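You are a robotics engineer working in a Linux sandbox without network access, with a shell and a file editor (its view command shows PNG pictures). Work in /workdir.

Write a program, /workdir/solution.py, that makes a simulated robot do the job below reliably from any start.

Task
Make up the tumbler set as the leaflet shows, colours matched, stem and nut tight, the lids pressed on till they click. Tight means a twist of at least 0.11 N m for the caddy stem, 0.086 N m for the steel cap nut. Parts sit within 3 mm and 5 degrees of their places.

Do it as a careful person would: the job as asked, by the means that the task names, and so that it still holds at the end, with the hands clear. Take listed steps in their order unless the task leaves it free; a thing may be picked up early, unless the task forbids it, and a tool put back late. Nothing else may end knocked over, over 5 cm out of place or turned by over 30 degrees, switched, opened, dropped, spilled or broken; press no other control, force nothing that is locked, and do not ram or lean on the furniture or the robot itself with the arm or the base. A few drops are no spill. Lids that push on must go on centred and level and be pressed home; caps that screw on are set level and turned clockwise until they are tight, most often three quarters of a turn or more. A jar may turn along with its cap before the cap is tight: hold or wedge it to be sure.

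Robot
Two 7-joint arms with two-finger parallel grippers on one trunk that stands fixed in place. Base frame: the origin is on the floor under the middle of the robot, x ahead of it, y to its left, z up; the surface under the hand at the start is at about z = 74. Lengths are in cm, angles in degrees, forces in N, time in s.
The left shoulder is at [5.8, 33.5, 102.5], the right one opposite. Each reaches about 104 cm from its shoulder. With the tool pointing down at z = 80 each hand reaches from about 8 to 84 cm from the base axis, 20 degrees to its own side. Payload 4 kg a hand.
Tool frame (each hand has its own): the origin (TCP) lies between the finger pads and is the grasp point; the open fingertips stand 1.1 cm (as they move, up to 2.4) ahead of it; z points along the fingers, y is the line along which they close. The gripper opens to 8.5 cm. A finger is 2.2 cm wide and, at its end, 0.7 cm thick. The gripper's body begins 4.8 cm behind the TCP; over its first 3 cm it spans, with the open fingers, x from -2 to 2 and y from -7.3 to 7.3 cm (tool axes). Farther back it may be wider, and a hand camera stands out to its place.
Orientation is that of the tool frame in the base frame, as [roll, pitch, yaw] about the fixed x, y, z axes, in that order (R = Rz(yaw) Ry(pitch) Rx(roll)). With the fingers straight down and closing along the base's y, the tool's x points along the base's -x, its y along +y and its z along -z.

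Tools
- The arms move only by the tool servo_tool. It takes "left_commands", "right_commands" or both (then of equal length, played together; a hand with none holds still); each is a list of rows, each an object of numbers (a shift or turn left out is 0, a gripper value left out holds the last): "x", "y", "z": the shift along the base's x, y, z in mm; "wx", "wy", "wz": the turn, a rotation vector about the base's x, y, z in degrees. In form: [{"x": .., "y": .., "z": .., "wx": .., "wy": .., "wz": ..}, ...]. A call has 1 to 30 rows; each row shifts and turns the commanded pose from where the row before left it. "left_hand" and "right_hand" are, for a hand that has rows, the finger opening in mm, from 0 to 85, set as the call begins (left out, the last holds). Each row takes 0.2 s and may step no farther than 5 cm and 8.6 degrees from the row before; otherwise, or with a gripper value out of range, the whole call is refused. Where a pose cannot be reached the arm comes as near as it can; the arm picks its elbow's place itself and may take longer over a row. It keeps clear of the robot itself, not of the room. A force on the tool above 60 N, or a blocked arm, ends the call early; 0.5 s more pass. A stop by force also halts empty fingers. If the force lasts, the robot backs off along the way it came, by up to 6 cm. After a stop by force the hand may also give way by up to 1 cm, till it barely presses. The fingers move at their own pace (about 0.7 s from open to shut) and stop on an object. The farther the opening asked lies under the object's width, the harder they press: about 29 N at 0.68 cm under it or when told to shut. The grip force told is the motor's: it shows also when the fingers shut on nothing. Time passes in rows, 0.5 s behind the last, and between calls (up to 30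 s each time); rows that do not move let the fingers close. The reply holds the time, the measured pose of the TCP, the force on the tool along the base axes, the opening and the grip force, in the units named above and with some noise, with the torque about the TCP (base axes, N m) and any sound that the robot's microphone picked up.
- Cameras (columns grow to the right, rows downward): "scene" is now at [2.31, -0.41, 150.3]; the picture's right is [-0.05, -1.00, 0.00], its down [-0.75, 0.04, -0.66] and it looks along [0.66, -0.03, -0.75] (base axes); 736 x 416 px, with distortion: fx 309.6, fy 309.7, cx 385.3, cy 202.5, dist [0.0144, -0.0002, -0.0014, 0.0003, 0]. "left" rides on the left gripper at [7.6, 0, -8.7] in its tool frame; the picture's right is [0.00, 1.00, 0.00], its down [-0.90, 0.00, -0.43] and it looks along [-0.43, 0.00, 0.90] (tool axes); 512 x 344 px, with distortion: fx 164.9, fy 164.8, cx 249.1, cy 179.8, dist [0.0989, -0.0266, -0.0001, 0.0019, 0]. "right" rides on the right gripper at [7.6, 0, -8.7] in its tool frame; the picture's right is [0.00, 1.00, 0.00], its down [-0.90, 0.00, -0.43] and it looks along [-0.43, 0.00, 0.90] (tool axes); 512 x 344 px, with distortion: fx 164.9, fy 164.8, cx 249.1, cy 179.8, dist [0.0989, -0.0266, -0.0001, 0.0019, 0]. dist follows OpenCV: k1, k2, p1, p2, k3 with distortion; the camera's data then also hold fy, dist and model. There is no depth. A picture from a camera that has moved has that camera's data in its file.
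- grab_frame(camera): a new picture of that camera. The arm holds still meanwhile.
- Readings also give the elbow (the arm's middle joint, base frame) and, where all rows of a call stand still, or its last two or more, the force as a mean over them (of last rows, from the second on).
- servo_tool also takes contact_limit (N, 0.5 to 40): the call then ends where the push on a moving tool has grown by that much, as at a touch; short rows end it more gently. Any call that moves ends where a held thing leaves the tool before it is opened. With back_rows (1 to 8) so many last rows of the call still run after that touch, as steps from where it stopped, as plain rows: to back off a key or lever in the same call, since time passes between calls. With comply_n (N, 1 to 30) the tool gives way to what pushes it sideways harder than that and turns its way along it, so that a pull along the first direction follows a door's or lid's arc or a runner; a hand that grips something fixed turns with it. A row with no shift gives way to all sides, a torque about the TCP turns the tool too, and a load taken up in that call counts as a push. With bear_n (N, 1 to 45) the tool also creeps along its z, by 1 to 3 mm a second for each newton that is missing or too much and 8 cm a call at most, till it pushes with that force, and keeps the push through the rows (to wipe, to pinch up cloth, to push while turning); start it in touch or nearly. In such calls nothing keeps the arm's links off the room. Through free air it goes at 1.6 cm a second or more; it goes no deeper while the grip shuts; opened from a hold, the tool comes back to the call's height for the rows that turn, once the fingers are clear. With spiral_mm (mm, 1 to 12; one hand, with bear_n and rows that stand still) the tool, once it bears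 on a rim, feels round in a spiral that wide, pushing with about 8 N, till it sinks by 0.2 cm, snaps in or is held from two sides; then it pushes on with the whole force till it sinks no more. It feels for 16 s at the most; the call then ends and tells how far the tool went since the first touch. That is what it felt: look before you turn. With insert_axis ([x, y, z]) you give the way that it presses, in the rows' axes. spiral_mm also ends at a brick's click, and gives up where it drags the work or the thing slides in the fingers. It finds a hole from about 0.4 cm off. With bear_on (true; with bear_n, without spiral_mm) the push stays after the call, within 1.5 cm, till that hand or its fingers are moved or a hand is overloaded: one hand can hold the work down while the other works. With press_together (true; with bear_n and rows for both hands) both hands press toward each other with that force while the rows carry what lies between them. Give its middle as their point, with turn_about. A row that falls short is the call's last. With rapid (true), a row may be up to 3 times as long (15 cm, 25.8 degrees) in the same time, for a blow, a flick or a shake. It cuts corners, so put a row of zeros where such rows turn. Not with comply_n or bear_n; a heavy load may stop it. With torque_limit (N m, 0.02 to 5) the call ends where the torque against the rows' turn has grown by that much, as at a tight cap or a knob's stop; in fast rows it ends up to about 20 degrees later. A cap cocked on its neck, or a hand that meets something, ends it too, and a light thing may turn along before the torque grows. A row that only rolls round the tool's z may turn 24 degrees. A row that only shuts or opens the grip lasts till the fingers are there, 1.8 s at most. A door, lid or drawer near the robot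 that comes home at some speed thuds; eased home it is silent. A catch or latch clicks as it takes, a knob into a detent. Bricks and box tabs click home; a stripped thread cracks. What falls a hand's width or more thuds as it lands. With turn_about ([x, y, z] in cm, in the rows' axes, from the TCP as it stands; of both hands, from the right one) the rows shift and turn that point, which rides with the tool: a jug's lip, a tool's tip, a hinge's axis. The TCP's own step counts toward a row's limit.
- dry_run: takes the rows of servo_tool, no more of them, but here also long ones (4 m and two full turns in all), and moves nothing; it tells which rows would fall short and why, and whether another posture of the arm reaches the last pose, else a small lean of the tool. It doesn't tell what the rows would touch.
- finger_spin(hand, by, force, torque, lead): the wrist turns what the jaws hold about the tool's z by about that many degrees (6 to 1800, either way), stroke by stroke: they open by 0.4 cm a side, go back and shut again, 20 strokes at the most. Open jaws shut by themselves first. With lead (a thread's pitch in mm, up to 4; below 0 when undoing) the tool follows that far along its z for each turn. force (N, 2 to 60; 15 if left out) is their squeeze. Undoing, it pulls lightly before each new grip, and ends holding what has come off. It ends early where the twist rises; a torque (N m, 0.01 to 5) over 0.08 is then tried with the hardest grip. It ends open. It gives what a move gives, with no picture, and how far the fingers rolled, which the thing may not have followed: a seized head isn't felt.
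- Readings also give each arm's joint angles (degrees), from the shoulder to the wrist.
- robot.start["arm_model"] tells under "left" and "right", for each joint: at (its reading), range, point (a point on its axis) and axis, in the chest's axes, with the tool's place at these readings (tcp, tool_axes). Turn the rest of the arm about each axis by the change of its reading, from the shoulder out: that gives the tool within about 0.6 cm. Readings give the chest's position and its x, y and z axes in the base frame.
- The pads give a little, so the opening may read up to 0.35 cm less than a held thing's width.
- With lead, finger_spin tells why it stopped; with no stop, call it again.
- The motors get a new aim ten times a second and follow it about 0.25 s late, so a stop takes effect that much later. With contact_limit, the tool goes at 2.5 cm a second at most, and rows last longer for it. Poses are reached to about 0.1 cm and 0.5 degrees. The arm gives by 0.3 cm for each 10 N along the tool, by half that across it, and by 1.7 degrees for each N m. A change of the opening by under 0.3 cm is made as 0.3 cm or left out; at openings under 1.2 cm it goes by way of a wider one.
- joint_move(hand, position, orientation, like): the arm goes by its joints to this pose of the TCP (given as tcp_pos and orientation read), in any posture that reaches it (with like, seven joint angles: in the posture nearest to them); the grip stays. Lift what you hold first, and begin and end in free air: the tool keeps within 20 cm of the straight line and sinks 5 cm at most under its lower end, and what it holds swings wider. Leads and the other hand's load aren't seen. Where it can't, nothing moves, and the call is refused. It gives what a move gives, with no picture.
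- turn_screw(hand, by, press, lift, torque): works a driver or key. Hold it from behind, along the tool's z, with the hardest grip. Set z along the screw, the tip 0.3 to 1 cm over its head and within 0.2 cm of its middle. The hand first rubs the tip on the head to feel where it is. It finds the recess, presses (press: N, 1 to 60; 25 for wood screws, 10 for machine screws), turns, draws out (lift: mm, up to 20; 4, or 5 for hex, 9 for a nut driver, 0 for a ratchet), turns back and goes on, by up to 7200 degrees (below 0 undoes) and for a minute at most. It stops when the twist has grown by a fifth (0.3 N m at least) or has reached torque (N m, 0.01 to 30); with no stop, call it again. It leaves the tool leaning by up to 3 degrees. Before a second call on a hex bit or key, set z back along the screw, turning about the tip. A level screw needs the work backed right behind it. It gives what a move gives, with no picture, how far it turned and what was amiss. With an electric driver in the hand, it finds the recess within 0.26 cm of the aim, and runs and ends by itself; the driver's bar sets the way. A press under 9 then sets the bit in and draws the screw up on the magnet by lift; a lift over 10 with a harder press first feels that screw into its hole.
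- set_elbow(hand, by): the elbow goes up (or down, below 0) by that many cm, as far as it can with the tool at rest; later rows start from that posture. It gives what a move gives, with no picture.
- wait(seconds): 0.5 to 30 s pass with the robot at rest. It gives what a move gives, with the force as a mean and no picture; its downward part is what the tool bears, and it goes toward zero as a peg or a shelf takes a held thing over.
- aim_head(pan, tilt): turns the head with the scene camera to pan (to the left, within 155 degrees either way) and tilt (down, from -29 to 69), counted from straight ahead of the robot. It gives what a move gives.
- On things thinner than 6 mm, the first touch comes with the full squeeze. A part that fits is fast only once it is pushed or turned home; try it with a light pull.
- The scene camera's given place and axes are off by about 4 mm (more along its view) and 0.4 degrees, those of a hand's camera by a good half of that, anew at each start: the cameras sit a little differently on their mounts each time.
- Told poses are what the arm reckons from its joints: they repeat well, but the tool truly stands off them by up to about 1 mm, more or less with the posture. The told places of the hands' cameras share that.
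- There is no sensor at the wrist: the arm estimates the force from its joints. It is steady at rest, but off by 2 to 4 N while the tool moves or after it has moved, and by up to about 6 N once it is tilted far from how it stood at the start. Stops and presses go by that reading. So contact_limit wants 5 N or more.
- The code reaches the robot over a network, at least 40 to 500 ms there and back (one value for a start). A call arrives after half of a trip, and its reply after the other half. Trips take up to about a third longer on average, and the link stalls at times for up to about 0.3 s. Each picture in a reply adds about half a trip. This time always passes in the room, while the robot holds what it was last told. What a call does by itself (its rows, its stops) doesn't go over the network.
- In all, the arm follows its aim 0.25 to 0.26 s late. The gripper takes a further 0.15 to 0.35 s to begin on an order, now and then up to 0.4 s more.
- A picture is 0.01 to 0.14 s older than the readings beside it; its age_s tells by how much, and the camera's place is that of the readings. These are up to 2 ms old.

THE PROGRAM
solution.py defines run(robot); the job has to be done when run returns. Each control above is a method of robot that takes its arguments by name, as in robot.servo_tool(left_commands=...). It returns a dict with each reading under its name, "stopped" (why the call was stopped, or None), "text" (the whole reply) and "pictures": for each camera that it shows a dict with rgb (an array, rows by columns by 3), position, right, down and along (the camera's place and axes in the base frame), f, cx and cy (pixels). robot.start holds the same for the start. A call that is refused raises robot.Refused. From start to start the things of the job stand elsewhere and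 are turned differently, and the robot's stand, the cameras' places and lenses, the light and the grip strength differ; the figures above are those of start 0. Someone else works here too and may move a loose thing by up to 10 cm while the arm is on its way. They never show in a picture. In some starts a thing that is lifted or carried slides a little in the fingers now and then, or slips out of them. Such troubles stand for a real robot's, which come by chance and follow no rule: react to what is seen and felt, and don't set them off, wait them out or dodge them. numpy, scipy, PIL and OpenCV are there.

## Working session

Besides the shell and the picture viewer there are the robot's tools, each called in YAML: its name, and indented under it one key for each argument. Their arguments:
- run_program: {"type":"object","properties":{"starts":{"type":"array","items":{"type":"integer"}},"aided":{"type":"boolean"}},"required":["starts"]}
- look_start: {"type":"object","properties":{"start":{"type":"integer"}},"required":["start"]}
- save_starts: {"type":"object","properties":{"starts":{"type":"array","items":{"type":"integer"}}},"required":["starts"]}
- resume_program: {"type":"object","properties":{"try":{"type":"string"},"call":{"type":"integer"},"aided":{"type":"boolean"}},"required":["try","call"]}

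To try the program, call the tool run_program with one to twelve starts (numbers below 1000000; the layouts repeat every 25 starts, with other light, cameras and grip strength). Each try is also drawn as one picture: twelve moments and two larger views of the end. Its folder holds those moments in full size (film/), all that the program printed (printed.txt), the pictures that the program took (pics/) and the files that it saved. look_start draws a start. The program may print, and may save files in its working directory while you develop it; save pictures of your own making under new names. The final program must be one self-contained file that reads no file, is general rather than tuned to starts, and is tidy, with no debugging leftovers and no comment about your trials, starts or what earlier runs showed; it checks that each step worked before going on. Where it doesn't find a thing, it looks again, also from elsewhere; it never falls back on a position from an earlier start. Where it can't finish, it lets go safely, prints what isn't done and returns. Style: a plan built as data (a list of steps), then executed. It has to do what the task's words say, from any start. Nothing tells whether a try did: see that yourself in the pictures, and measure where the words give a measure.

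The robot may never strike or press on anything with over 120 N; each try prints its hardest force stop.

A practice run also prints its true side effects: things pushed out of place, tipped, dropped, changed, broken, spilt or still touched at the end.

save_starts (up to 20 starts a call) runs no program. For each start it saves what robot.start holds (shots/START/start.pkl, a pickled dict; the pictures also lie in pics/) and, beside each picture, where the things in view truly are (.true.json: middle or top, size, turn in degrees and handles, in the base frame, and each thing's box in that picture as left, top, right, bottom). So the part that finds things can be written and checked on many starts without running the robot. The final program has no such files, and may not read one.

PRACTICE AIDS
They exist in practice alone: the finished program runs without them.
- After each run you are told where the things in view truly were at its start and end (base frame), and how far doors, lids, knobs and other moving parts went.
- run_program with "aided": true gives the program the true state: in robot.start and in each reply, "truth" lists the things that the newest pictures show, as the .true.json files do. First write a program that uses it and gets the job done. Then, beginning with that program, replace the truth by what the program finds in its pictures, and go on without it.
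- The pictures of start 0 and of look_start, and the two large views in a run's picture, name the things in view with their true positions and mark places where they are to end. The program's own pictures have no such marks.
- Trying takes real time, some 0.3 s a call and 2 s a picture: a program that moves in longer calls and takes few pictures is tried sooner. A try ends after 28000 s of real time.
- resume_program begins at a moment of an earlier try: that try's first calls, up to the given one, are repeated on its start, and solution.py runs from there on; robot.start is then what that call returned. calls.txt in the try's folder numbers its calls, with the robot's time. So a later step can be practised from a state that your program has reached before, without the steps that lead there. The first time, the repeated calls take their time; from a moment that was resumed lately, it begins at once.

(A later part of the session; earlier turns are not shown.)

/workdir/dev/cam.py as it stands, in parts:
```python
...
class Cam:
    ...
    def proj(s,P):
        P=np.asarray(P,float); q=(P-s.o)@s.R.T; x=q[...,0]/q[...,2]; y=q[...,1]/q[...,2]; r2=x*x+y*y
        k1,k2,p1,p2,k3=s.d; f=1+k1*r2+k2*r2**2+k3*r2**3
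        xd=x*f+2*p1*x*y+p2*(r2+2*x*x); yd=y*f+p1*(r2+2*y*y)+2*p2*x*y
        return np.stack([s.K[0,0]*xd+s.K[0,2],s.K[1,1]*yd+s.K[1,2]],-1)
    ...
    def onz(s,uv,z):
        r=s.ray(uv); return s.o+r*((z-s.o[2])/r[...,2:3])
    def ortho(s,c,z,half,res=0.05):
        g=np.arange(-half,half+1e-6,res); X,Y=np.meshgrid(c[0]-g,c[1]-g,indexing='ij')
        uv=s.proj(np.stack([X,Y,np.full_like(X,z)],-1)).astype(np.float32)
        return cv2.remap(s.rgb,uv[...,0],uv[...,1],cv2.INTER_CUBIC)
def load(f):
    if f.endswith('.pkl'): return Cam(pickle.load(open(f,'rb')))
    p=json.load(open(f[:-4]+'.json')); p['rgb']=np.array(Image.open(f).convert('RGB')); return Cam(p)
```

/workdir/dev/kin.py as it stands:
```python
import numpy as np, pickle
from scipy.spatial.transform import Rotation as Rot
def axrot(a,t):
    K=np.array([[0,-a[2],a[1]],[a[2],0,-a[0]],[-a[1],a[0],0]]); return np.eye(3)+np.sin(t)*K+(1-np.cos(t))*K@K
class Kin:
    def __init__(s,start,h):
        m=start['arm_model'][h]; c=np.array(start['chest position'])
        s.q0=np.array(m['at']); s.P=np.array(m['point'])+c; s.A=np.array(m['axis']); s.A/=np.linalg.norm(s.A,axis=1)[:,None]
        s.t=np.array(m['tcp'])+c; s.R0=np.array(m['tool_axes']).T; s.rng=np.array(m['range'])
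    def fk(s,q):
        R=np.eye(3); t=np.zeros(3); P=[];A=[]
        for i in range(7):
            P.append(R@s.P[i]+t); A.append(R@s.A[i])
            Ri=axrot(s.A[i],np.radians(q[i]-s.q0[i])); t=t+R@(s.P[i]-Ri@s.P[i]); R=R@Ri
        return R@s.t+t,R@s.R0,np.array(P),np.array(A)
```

View /workdir/dev/m2.png

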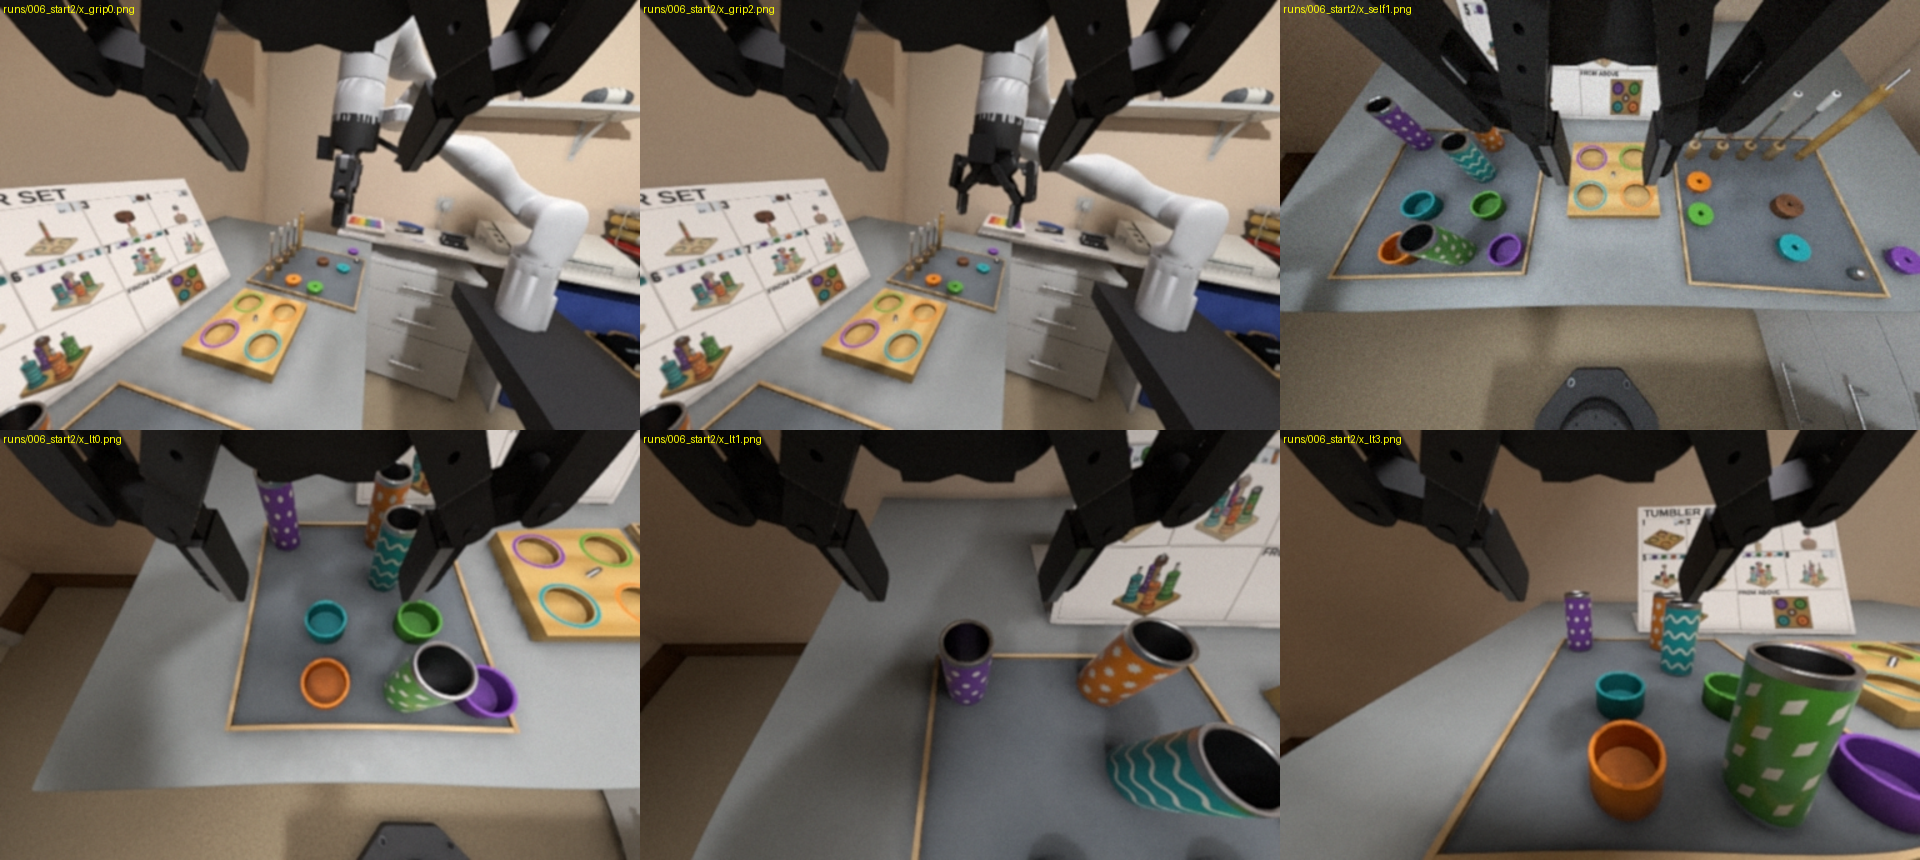

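View /workdir/dev/m.png

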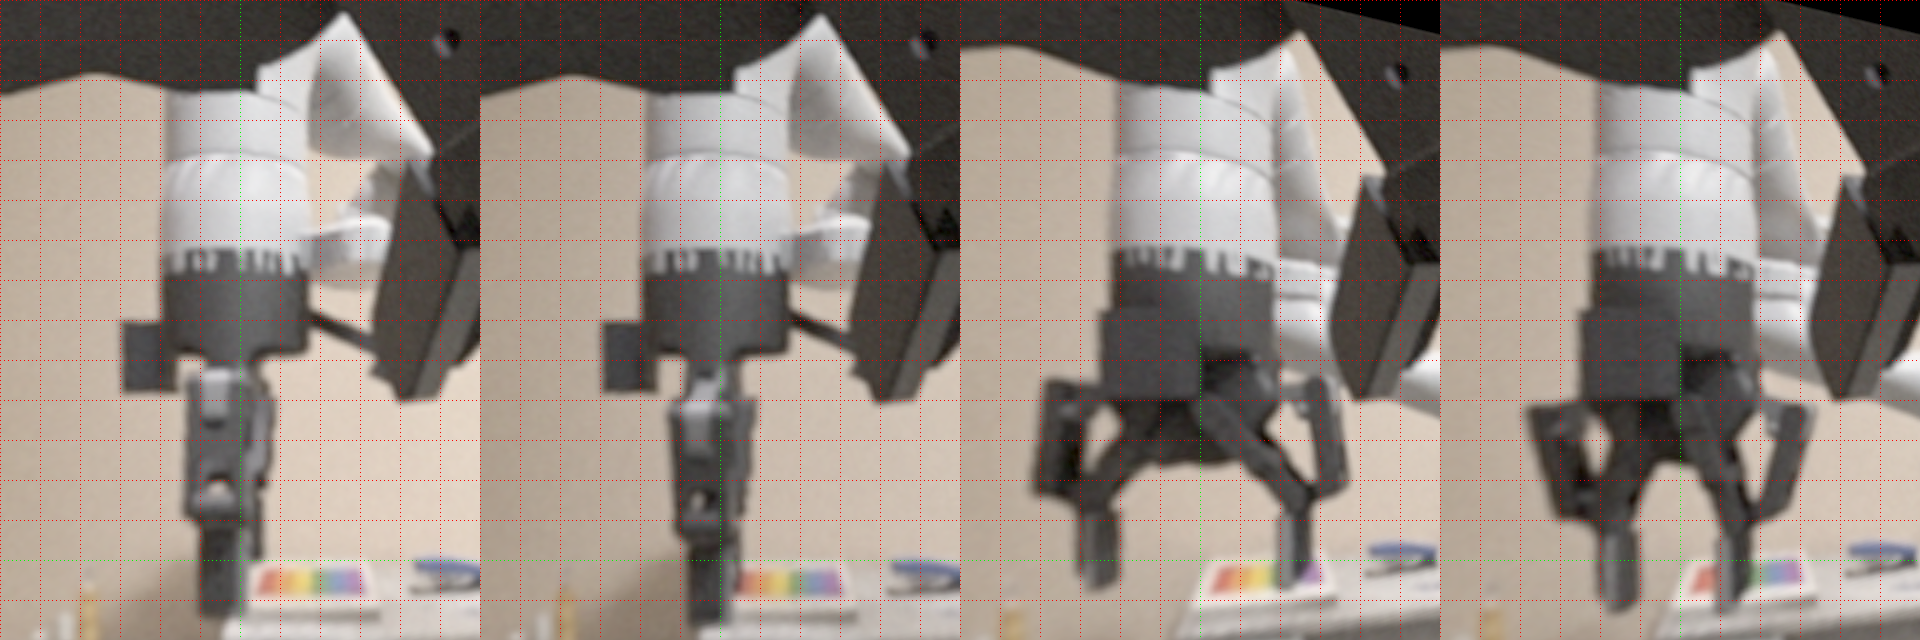

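```bash
cd /workdir
cat > dev/meas.py <<'E'
import sys; sys.path.insert(0,'/workdir/dev')
from cam import *
import copy
from scipy.optimize import least_squares
from scipy.spatial.transform import Rotation as Rot
from scipy.ndimage import gaussian_filter1d
np.set_printoptions(precision=3,suppress=True,linewidth=160)
def corr(c,m):
    d=copy.copy(c); d.o=c.o+m[:3]@c.R; d.R=Rot.from_rotvec(m[3:6],degrees=True).as_matrix()@c.R; return d
def trace(c,P,D,reach,chroma=False):
    t=np.linspace(-reach,reach,41); uv=c.proj(P[:,None]+t[None,:,None]*D[:,None]).astype(np.float32)
    im=c.rgb.astype(np.float32)
    pr=cv2.remap(im,uv[...,0],uv[...,1],cv2.INTER_CUBIC)
    g=np.linalg.norm(gaussian_filter1d(pr,2,axis=1,order=1,mode='nearest'),axis=2)
    k=np.argmax(g,1); ok=(k>2)&(k<38); k=np.clip(k,1,39); i=np.arange(len(P))
    a,b,e=g[i,k-1],g[i,k],g[i,k+1]; f=k+0.5*(a-e)/np.minimum(a-2*b+e,-1e-6)
    u=c.proj(P+(f/20-1)[:,None]*reach*D)
    ok&=(pr.max(2).min(1)>45)&(u[:,0]>3)&(u[:,0]<508)&(u[:,1]>3)&(u[:,1]<340)
    return u[ok]
def circ(c,xy,z,r,reach,n=72):
    a=np.arange(n)*2*np.pi/n; D=np.c_[np.cos(a),np.sin(a),0*a]
    return trace(c,np.r_[xy,z]+r*D,D,reach)
E
python3 - <<'E'
import sys; sys.path.insert(0,'/workdir/dev')
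from meas import *
cs=[load(f'/workdir/runs/006_start2/x_cad{i}.pkl') for i in range(6)]+[load(f'/workdir/runs/006_start2/x_{n}.pkl') for n in ['st4','st6']]
x=np.r_[np.zeros(6),67.6,-5,0,4.3,3.15,76.0]
S=np.array([[1,1],[1,-1],[-1,1],[-1,-1]])
def wells(x): return x[6:8]+(S*x[9])@Rot.from_euler('z',x[8],degrees=True).as_matrix()[:2,:2].T
for reach in [.5,.35,.25,.2,.2]:
    E=[[circ(corr(c,x),w,x[11],x[10],reach) for w in wells(x)] for c in cs]
    def res(x):
        out=[]
        for c,e in zip(cs,E):
            k=corr(c,x)
            for w,u in zip(wells(x),e):
                if len(u): out.append(np.linalg.norm(k.onz(u,x[11])[:,:2]-w,axis=1)-x[10])
        return np.concatenate(out)
    r=least_squares(res,x,loss='cauchy',f_scale=.04); x=r.x; print(x,np.median(abs(r.fun)))
np.save('/workdir/dev/m_right2.npy',x[:6])
for c,e in zip(cs,E):
    k=corr(c,x); o=[]
    for w,u in zip(wells(x),e):
        if len(u)>30:
            q=k.onz(u,x[11])[:,:2]; o.append(least_squares(lambda p:np.linalg.norm(q-p,axis=1)-x[10],w,loss='cauchy',f_scale=.04).x-w)
    print(np.array(o).ravel())
# side orthophotos
def side(name,xy,z0,z1,half,s=60):
    c=corr(load(f'/workdir/runs/006_start2/x_{name}.pkl'),x if not name.startswith('l') else np.zeros(6))
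    d=np.array(xy)-c.o[:2]; d/=np.linalg.norm(d); t=np.array([d[1],-d[0],0])
    A,Z=np.meshgrid(np.arange(-half*s,half*s)/s,z1-np.arange((z1-z0)*s)/s)
    P=np.r_[xy,0]+A[...,None]*t+Z[...,None]*np.array([0,0,1]); uv=c.proj(P).astype(np.float32)
    im=cv2.remap(c.rgb,uv[...,0],uv[...,1],cv2.INTER_CUBIC); im=(255*(im/255.)**0.75).astype(np.uint8)
    for z in np.arange(np.ceil(z0),z1):
        k=int((z1-z)*s)
        if k<len(im): im[k,::5]=(255,0,0); cv2.putText(im,str(int(z)),(0,k),0,.4,(255,255,0))
    for a in range(-int(half),int(half)+1):
        k=int((a+half)*s)
        if k<im.shape[1]: im[::5,k]=(255,0,0)
    return Image.fromarray(im)
W=Image.new('RGB',(1900,1300))
W.paste(side('st0',[72.7,-42.1],74,95,2),(0,0)); W.paste(side('st2',[73.1,-31.7],74,95,2),(245,0))
W.paste(side('cad6',x[6:8],75,79,2,100),(500,0)); W.paste(side('rt1',[61.1,-36],73.5,77.5,3,100),(910,0))
W.paste(side('rt2',[53.6,-34.1],73.5,77.5,3,100),(500,410)); W.paste(side('rt4',[52,-50.1],73,77,3,100),(1110,410))
W.paste(side('rt4',[49.5,-42.0],73.5,77.5,3,100),(500,820)); W.paste(side('rt2',[59.2,-20.7],73.5,77.5,3,100),(1110,820))
W.save('/workdir/dev/m.png')
E
```

```text
[-0.135  0.211 -0.011  0.052 -0.274  0.126 67.578 -4.994  0.057  4.401  3.163 76.187] 0.025601599576566603
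[-0.146  0.201 -0.004  0.073 -0.289  0.139 67.577 -4.998  0.06   4.406  3.167 76.178] 0.023569356860327684
[-0.149  0.197  0.     0.076 -0.295  0.138 67.576 -4.999  0.066  4.405  3.168 76.176] 0.027021824530570226
[-0.15   0.2   -0.     0.073 -0.296  0.143 67.577 -5.     0.067  4.405  3.169 76.175] 0.02898721355783529
[-0.145  0.198  0.001  0.072 -0.285  0.144 67.578 -4.999  0.063  4.407  3.169 76.171] 0.029124132703218564
[-0.018 -0.021  0.002 -0.015 -0.024 -0.002 -0.008  0.001]
[-0.023 -0.02  -0.028 -0.016 -0.008 -0.009 -0.003  0.006]
[ 0.003 -0.021 -0.004 -0.009  0.    -0.01   0.008 -0.01 ]
[ 0.022  0.     0.022  0.007  0.017  0.01  -0.001  0.016]
[ 0.019 -0.005  0.003 -0.013  0.018 -0.003  0.019 -0.016]
[ 0.002  0.022  0.015 -0.001 -0.011  0.032 -0.005  0.025]
[-0.023  0.022 -0.004  0.003 -0.02   0.016  0.007 -0.004]
[-0.012 -0.009  0.002  0.004 -0.007 -0.008  0.011 -0.025]
```

View /workdir/dev/m.png

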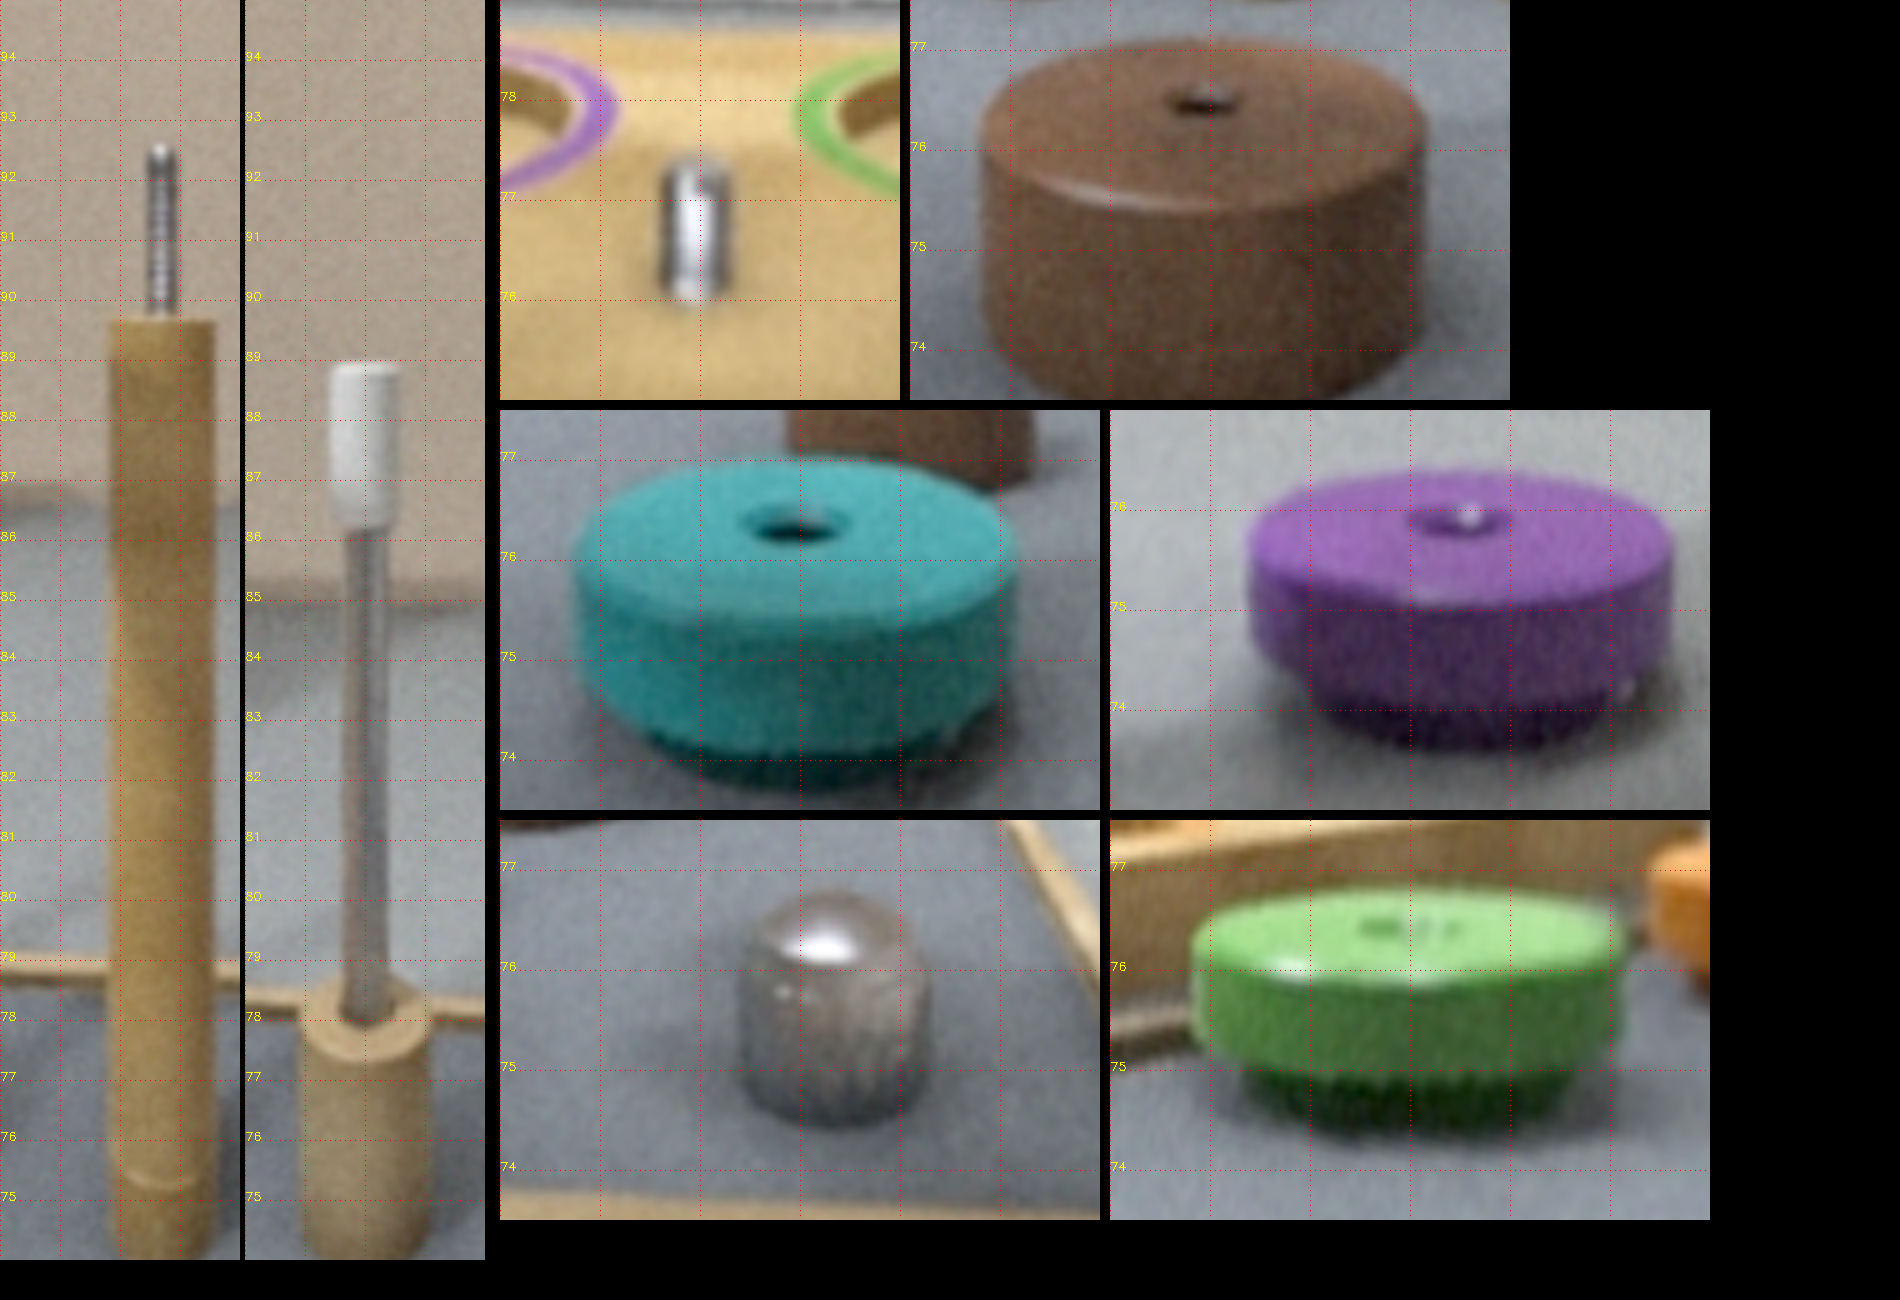

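```bash
cd /workdir
python3 - <<'E'
import sys; sys.path.insert(0,'/workdir/dev')
from meas import *
m=np.load('/workdir/dev/m_right2.npy')
L=lambda n,mm=m: corr(load(f'/workdir/runs/006_start2/x_{n}.pkl'),mm)
def grid(im,xs,ys,s,lab):
    im=(255*(im/255.)**0.75).astype(np.uint8)
    for k,t in ys:
        if 0<=k<len(im): im[k,::5]=(255,0,0); cv2.putText(im,t,(0,k),0,.4,(255,255,0))
    for k in xs:
        if 0<=k<im.shape[1]: im[::5,k]=(255,0,0)
    return Image.fromarray(im)
def side(c,xy,z0,z1,half,s=60):
    d=np.array(xy)-c.o[:2]; d/=np.linalg.norm(d); t=np.array([d[1],-d[0],0])
    A,Z=np.meshgrid(np.arange(-half*s,half*s)/s,z1-np.arange((z1-z0)*s)/s)
    uv=c.proj(np.r_[xy,0]+A[...,None]*t+Z[...,None]*np.array([0,0,1])).astype(np.float32)
    return grid(cv2.remap(c.rgb,uv[...,0],uv[...,1],cv2.INTER_CUBIC),[int((a+half)*s) for a in range(-int(half),int(half)+1)],[(int((z1-z)*s),str(int(z))) for z in np.arange(np.ceil(z0),z1)],s,'')
def top(c,xy,z,half,s=60):
    return grid(c.ortho(xy,z,half,1/s),[int((a+half)*s) for a in range(-int(half),int(half)+1)],[(int((a+half)*s),'') for a in range(-int(half),int(half)+1)],s,'')
# nut position from two views
c0=L('rt3'); c4=L('rt4')
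W=Image.new('RGB',(1900,1130))
W.paste(top(c0,[50.7,-42],75.8,3,60),(0,0))
W.paste(top(L('cad1'),[63.18,-9.4],76.18,3.5,52),(370,0)); W.paste(top(L('cad1'),[63.18,-9.4],75.0,3.5,52),(740,0))
W.paste(top(c0,[52,-50.1],75.7,3,60),(1110,0)); W.paste(top(L('rt0'),[61.1,-36],76.4,3,60),(1480,0))
z=np.zeros(6)
W.paste(top(L('lt0',z),[53.4,28.5],77.2,3,60),(0,370)); W.paste(top(L('lt1',z),[76,34.6],84.1,3,60),(370,370))
W.paste(top(L('rt0'),[53.6,-34.1],76.3,3,60),(740,370)); W.paste(top(L('st6'),[73.1,-31.7],88.8,2,90),(1110,370))
W.paste(side(L('lt3',z),[52.8,20.1],74,86,3,60),(1500,370))
W.paste(side(c4,[50.7,-42.0],73.5,77.2,3,100),(0,745))
W.paste(side(L('rt2'),[47.6,-34.0],73,76.7,3,100),(610,745))
W.save('/workdir/dev/m.png')
c=load('/workdir/runs/005_start2/x_r0.pkl'); d=load('/workdir/runs/005_start2/x_l0.pkl')
W=Image.new('RGB',(1610,801)); W.paste(top(corr(d,z),[64,24],75.2,20,20),(0,0)); W.paste(top(corr(c,m),[63,-31],75.2,20,20),(805,0)); W.save('/workdir/dev/m2.png')
E
```

```text
(no output)
```

View /workdir/dev/m.png

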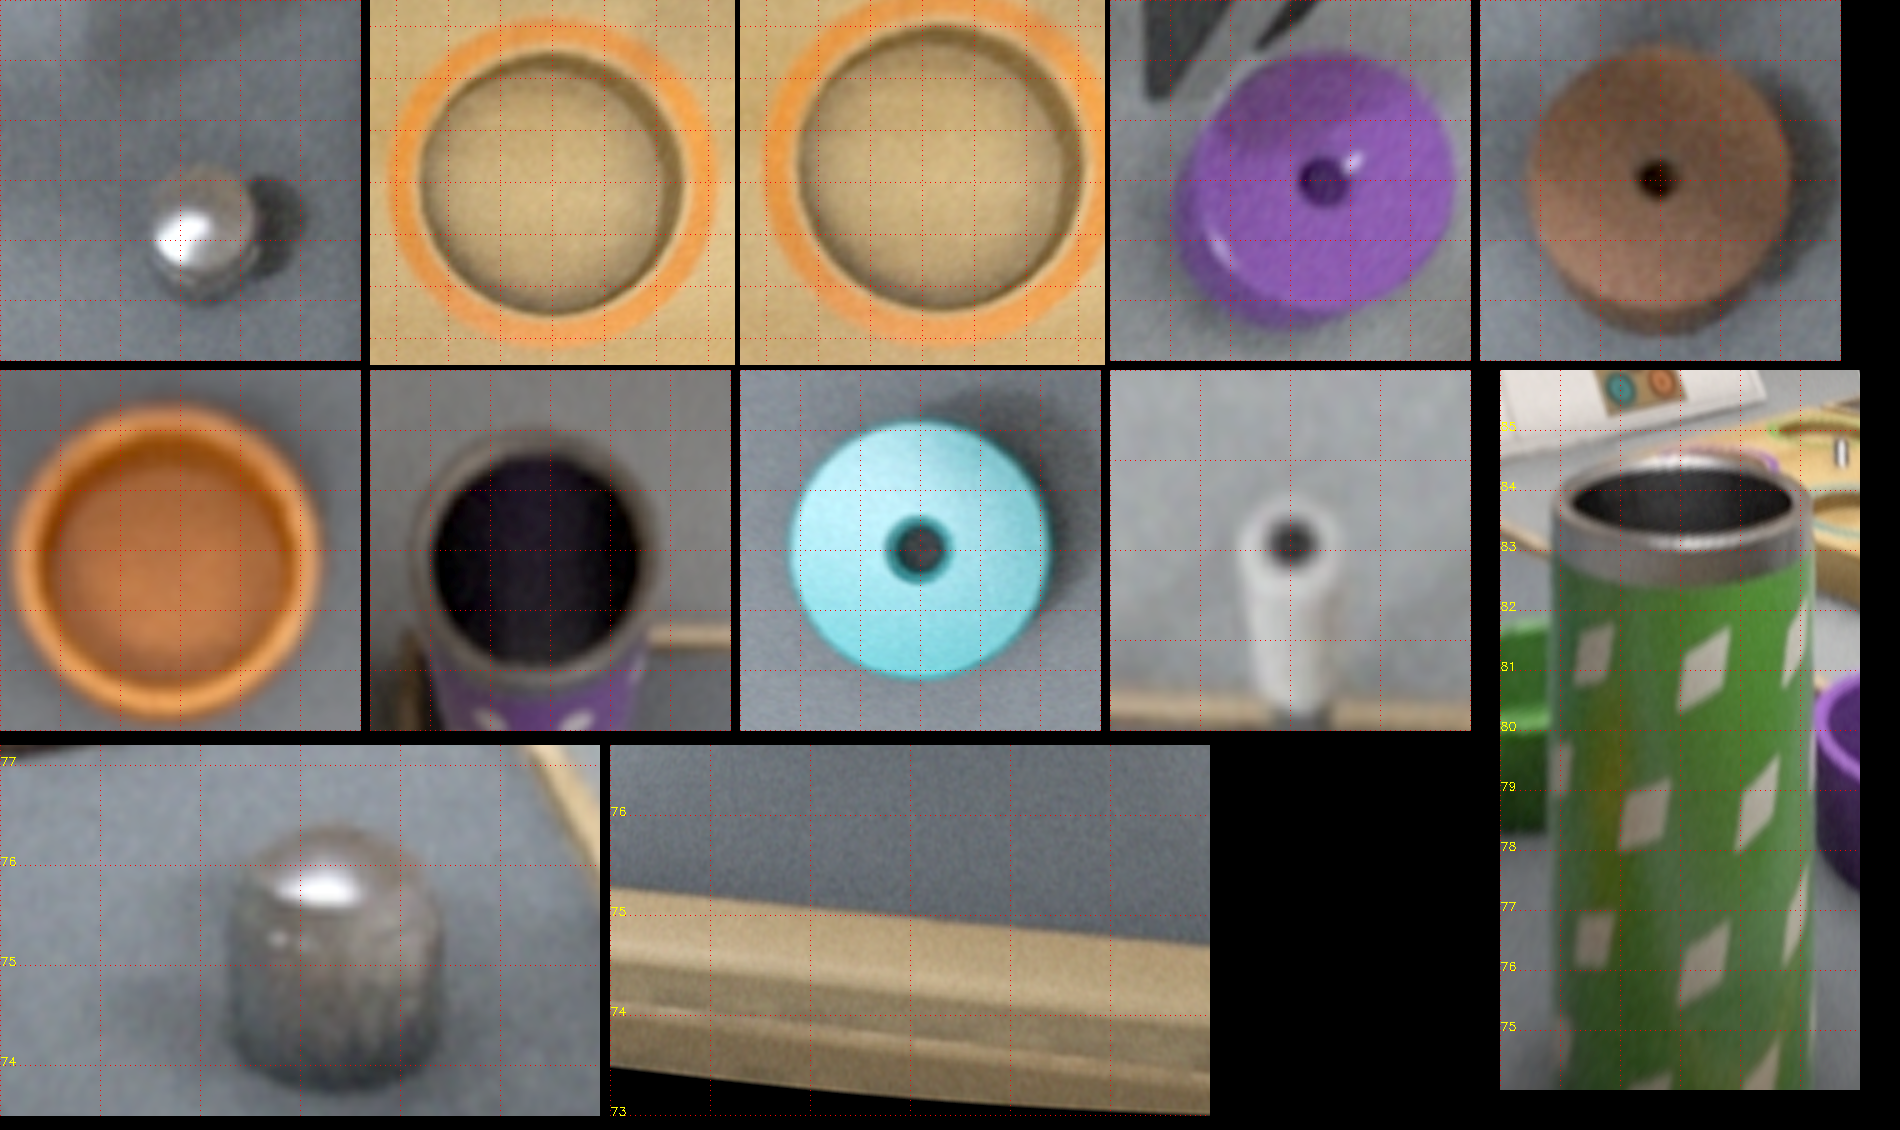

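View /workdir/dev/m2.png

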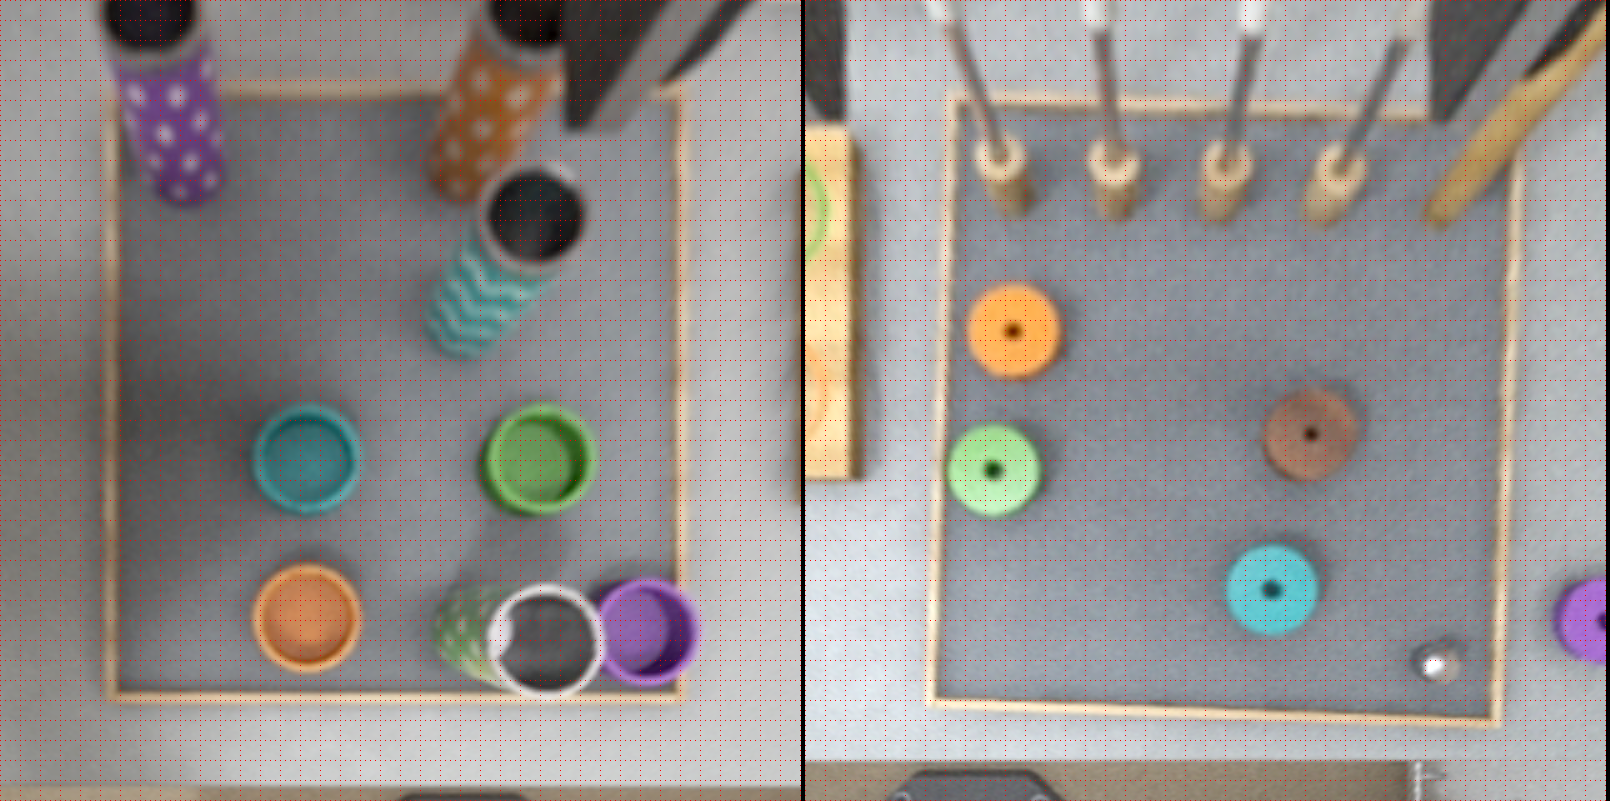

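```bash
cd /workdir
python3 - <<'E'
import sys; sys.path.insert(0,'/workdir/dev')
from meas import *
import collections
S=collections.defaultdict(list); WB=[]
for s in range(25):
  for cam in ['scene','left','right']:
    c=load(f'/workdir/shots/{s}/pics/000_{cam}.png'); th=json.load(open(f'/workdir/shots/{s}/pics/000_{cam}.true.json'))['things']
    im=cv2.GaussianBlur(c.rgb.astype(np.float32),(0,0),.7)
    def smp(P):
        uv=c.proj(P).astype(np.float32).reshape(1,-1,2); return cv2.remap(im,uv[...,0],uv[...,1],cv2.INTER_LINEAR)[0]
    X,Y=np.meshgrid(np.arange(46,84.),np.arange(-45,45.)); t=smp(np.stack([X,Y,0*X+74],-1).reshape(-1,3))
    t=t[(t.min(1)>45)&(t.max(1)-t.min(1)<.3*t.max(1))]
    w=np.median(t/t.mean(1,keepdims=True),0); WB.append(np.r_[w,np.percentile(t.mean(1),[20,50,80])]); g=np.median(t.mean(1))
    def add(n,P):
        v=smp(np.array(P,float))/w; v=v[v.max(1)>35]
        if len(v)<len(P)*.8: return
        h=cv2.cvtColor(v[None].astype(np.float32),cv2.COLOR_RGB2HSV)[0]; h[:,2]/=g; S[n].append(np.median(h,0))
    a=np.arange(12)*np.pi/6; D=np.c_[np.cos(a),np.sin(a),0*a]
    for t in th:
        if 'box' not in t: continue
        p=np.array(t['centre']); n=t['name']
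        if 'straw' in n: continue
        if 'caddy'==n[-5:]:
            R=Rot.from_euler('z',t['yaw']+90,degrees=True).as_matrix(); p[2]=76.2
            add('wood',p+D*1.8)
            for k,o in dict(purple=(1,1),green=(1,-1),teal=(-1,1),orange=(-1,-1)).items(): add('ring '+k,p+R@np.r_[np.array(o)*4.4,0]+D*2.92)
        elif 'lid' in n or 'grip' in n: p[2]=t['foot_top_z'][1]; add(n,p+D*1.3)
        else: add(n,p+D*1.0)
WB=np.array(WB); print(WB.min(0),WB.max(0))
for n in sorted(S):
    v=np.array(S[n]); print(f'{n:22s}',len(v),'H',np.percentile(v[:,0],[3,15,50,85,97]).round(),'S',np.percentile(v[:,1],[3,15,50,97]).round(2),'V',np.percentile(v[:,2],[3,50,97]).round(2))
E
```

```text
[  0.942   0.996   0.893  72.548  85.811 107.062] [  1.084   1.051   1.045 130.579 154.035 196.806]
green silicone boot    74 H [103. 104. 105. 107. 107.] S [0.51 0.53 0.56 0.66] V [0.63 0.91 1.03]
green tumbler          64 H [ 34.  90. 100. 103. 104.] S [0.17 0.39 0.48 0.6 ] V [0.36 0.91 1.09]
orange silicone boot   65 H [22. 24. 25. 26. 27.] S [0.74 0.74 0.79 0.89] V [0.81 1.33 1.53]
orange tumbler         60 H [24. 25. 27. 28. 28.] S [0.42 0.57 0.66 0.76] V [0.77 1.23 1.52]
orange tumbler lid     75 H [27. 28. 30. 31. 34.] S [0.62 0.67 0.78 0.86] V [1.58 1.91 2.22]
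purple silicone boot   73 H [270. 271. 273. 274. 276.] S [0.46 0.5  0.53 0.57] V [0.7  1.01 1.14]
purple tumbler         57 H [274. 275. 279. 285. 288.] S [0.21 0.34 0.47 0.55] V [0.61 0.89 1.08]
ring green             71 H [28. 41. 50. 57. 59.] S [0.14 0.48 0.51 0.54] V [0.52 1.34 1.58]
ring orange            75 H [29. 30. 31. 34. 37.] S [0.51 0.56 0.61 0.67] V [1.57 1.74 2.05]
ring purple            66 H [  7.  13.  23.  34. 349.] S [0.16 0.22 0.31 0.45] V [0.4  1.36 1.62]
ring teal              75 H [ 39.  46.  60.  87. 106.] S [0.17 0.18 0.22 0.46] V [1.13 1.28 1.59]
round caddy grip       63 H [21. 22. 22. 23. 23.] S [0.41 0.47 0.51 0.56] V [0.74 0.9  1.07]
teal silicone boot     68 H [180. 182. 183. 184. 185.] S [0.59 0.66 0.69 0.81] V [0.45 0.87 0.97]
teal tumbler           75 H [169. 172. 176. 179. 179.] S [0.34 0.42 0.48 0.6 ] V [0.71 0.96 1.13]
teal tumbler lid       67 H [180. 182. 182. 183. 183.] S [0.49 0.66 0.71 0.76] V [1.03 1.3  1.48]
wood                   74 H [26. 35. 36. 37. 40.] S [0.13 0.44 0.5  0.54] V [0.37 1.7  2.02]
```

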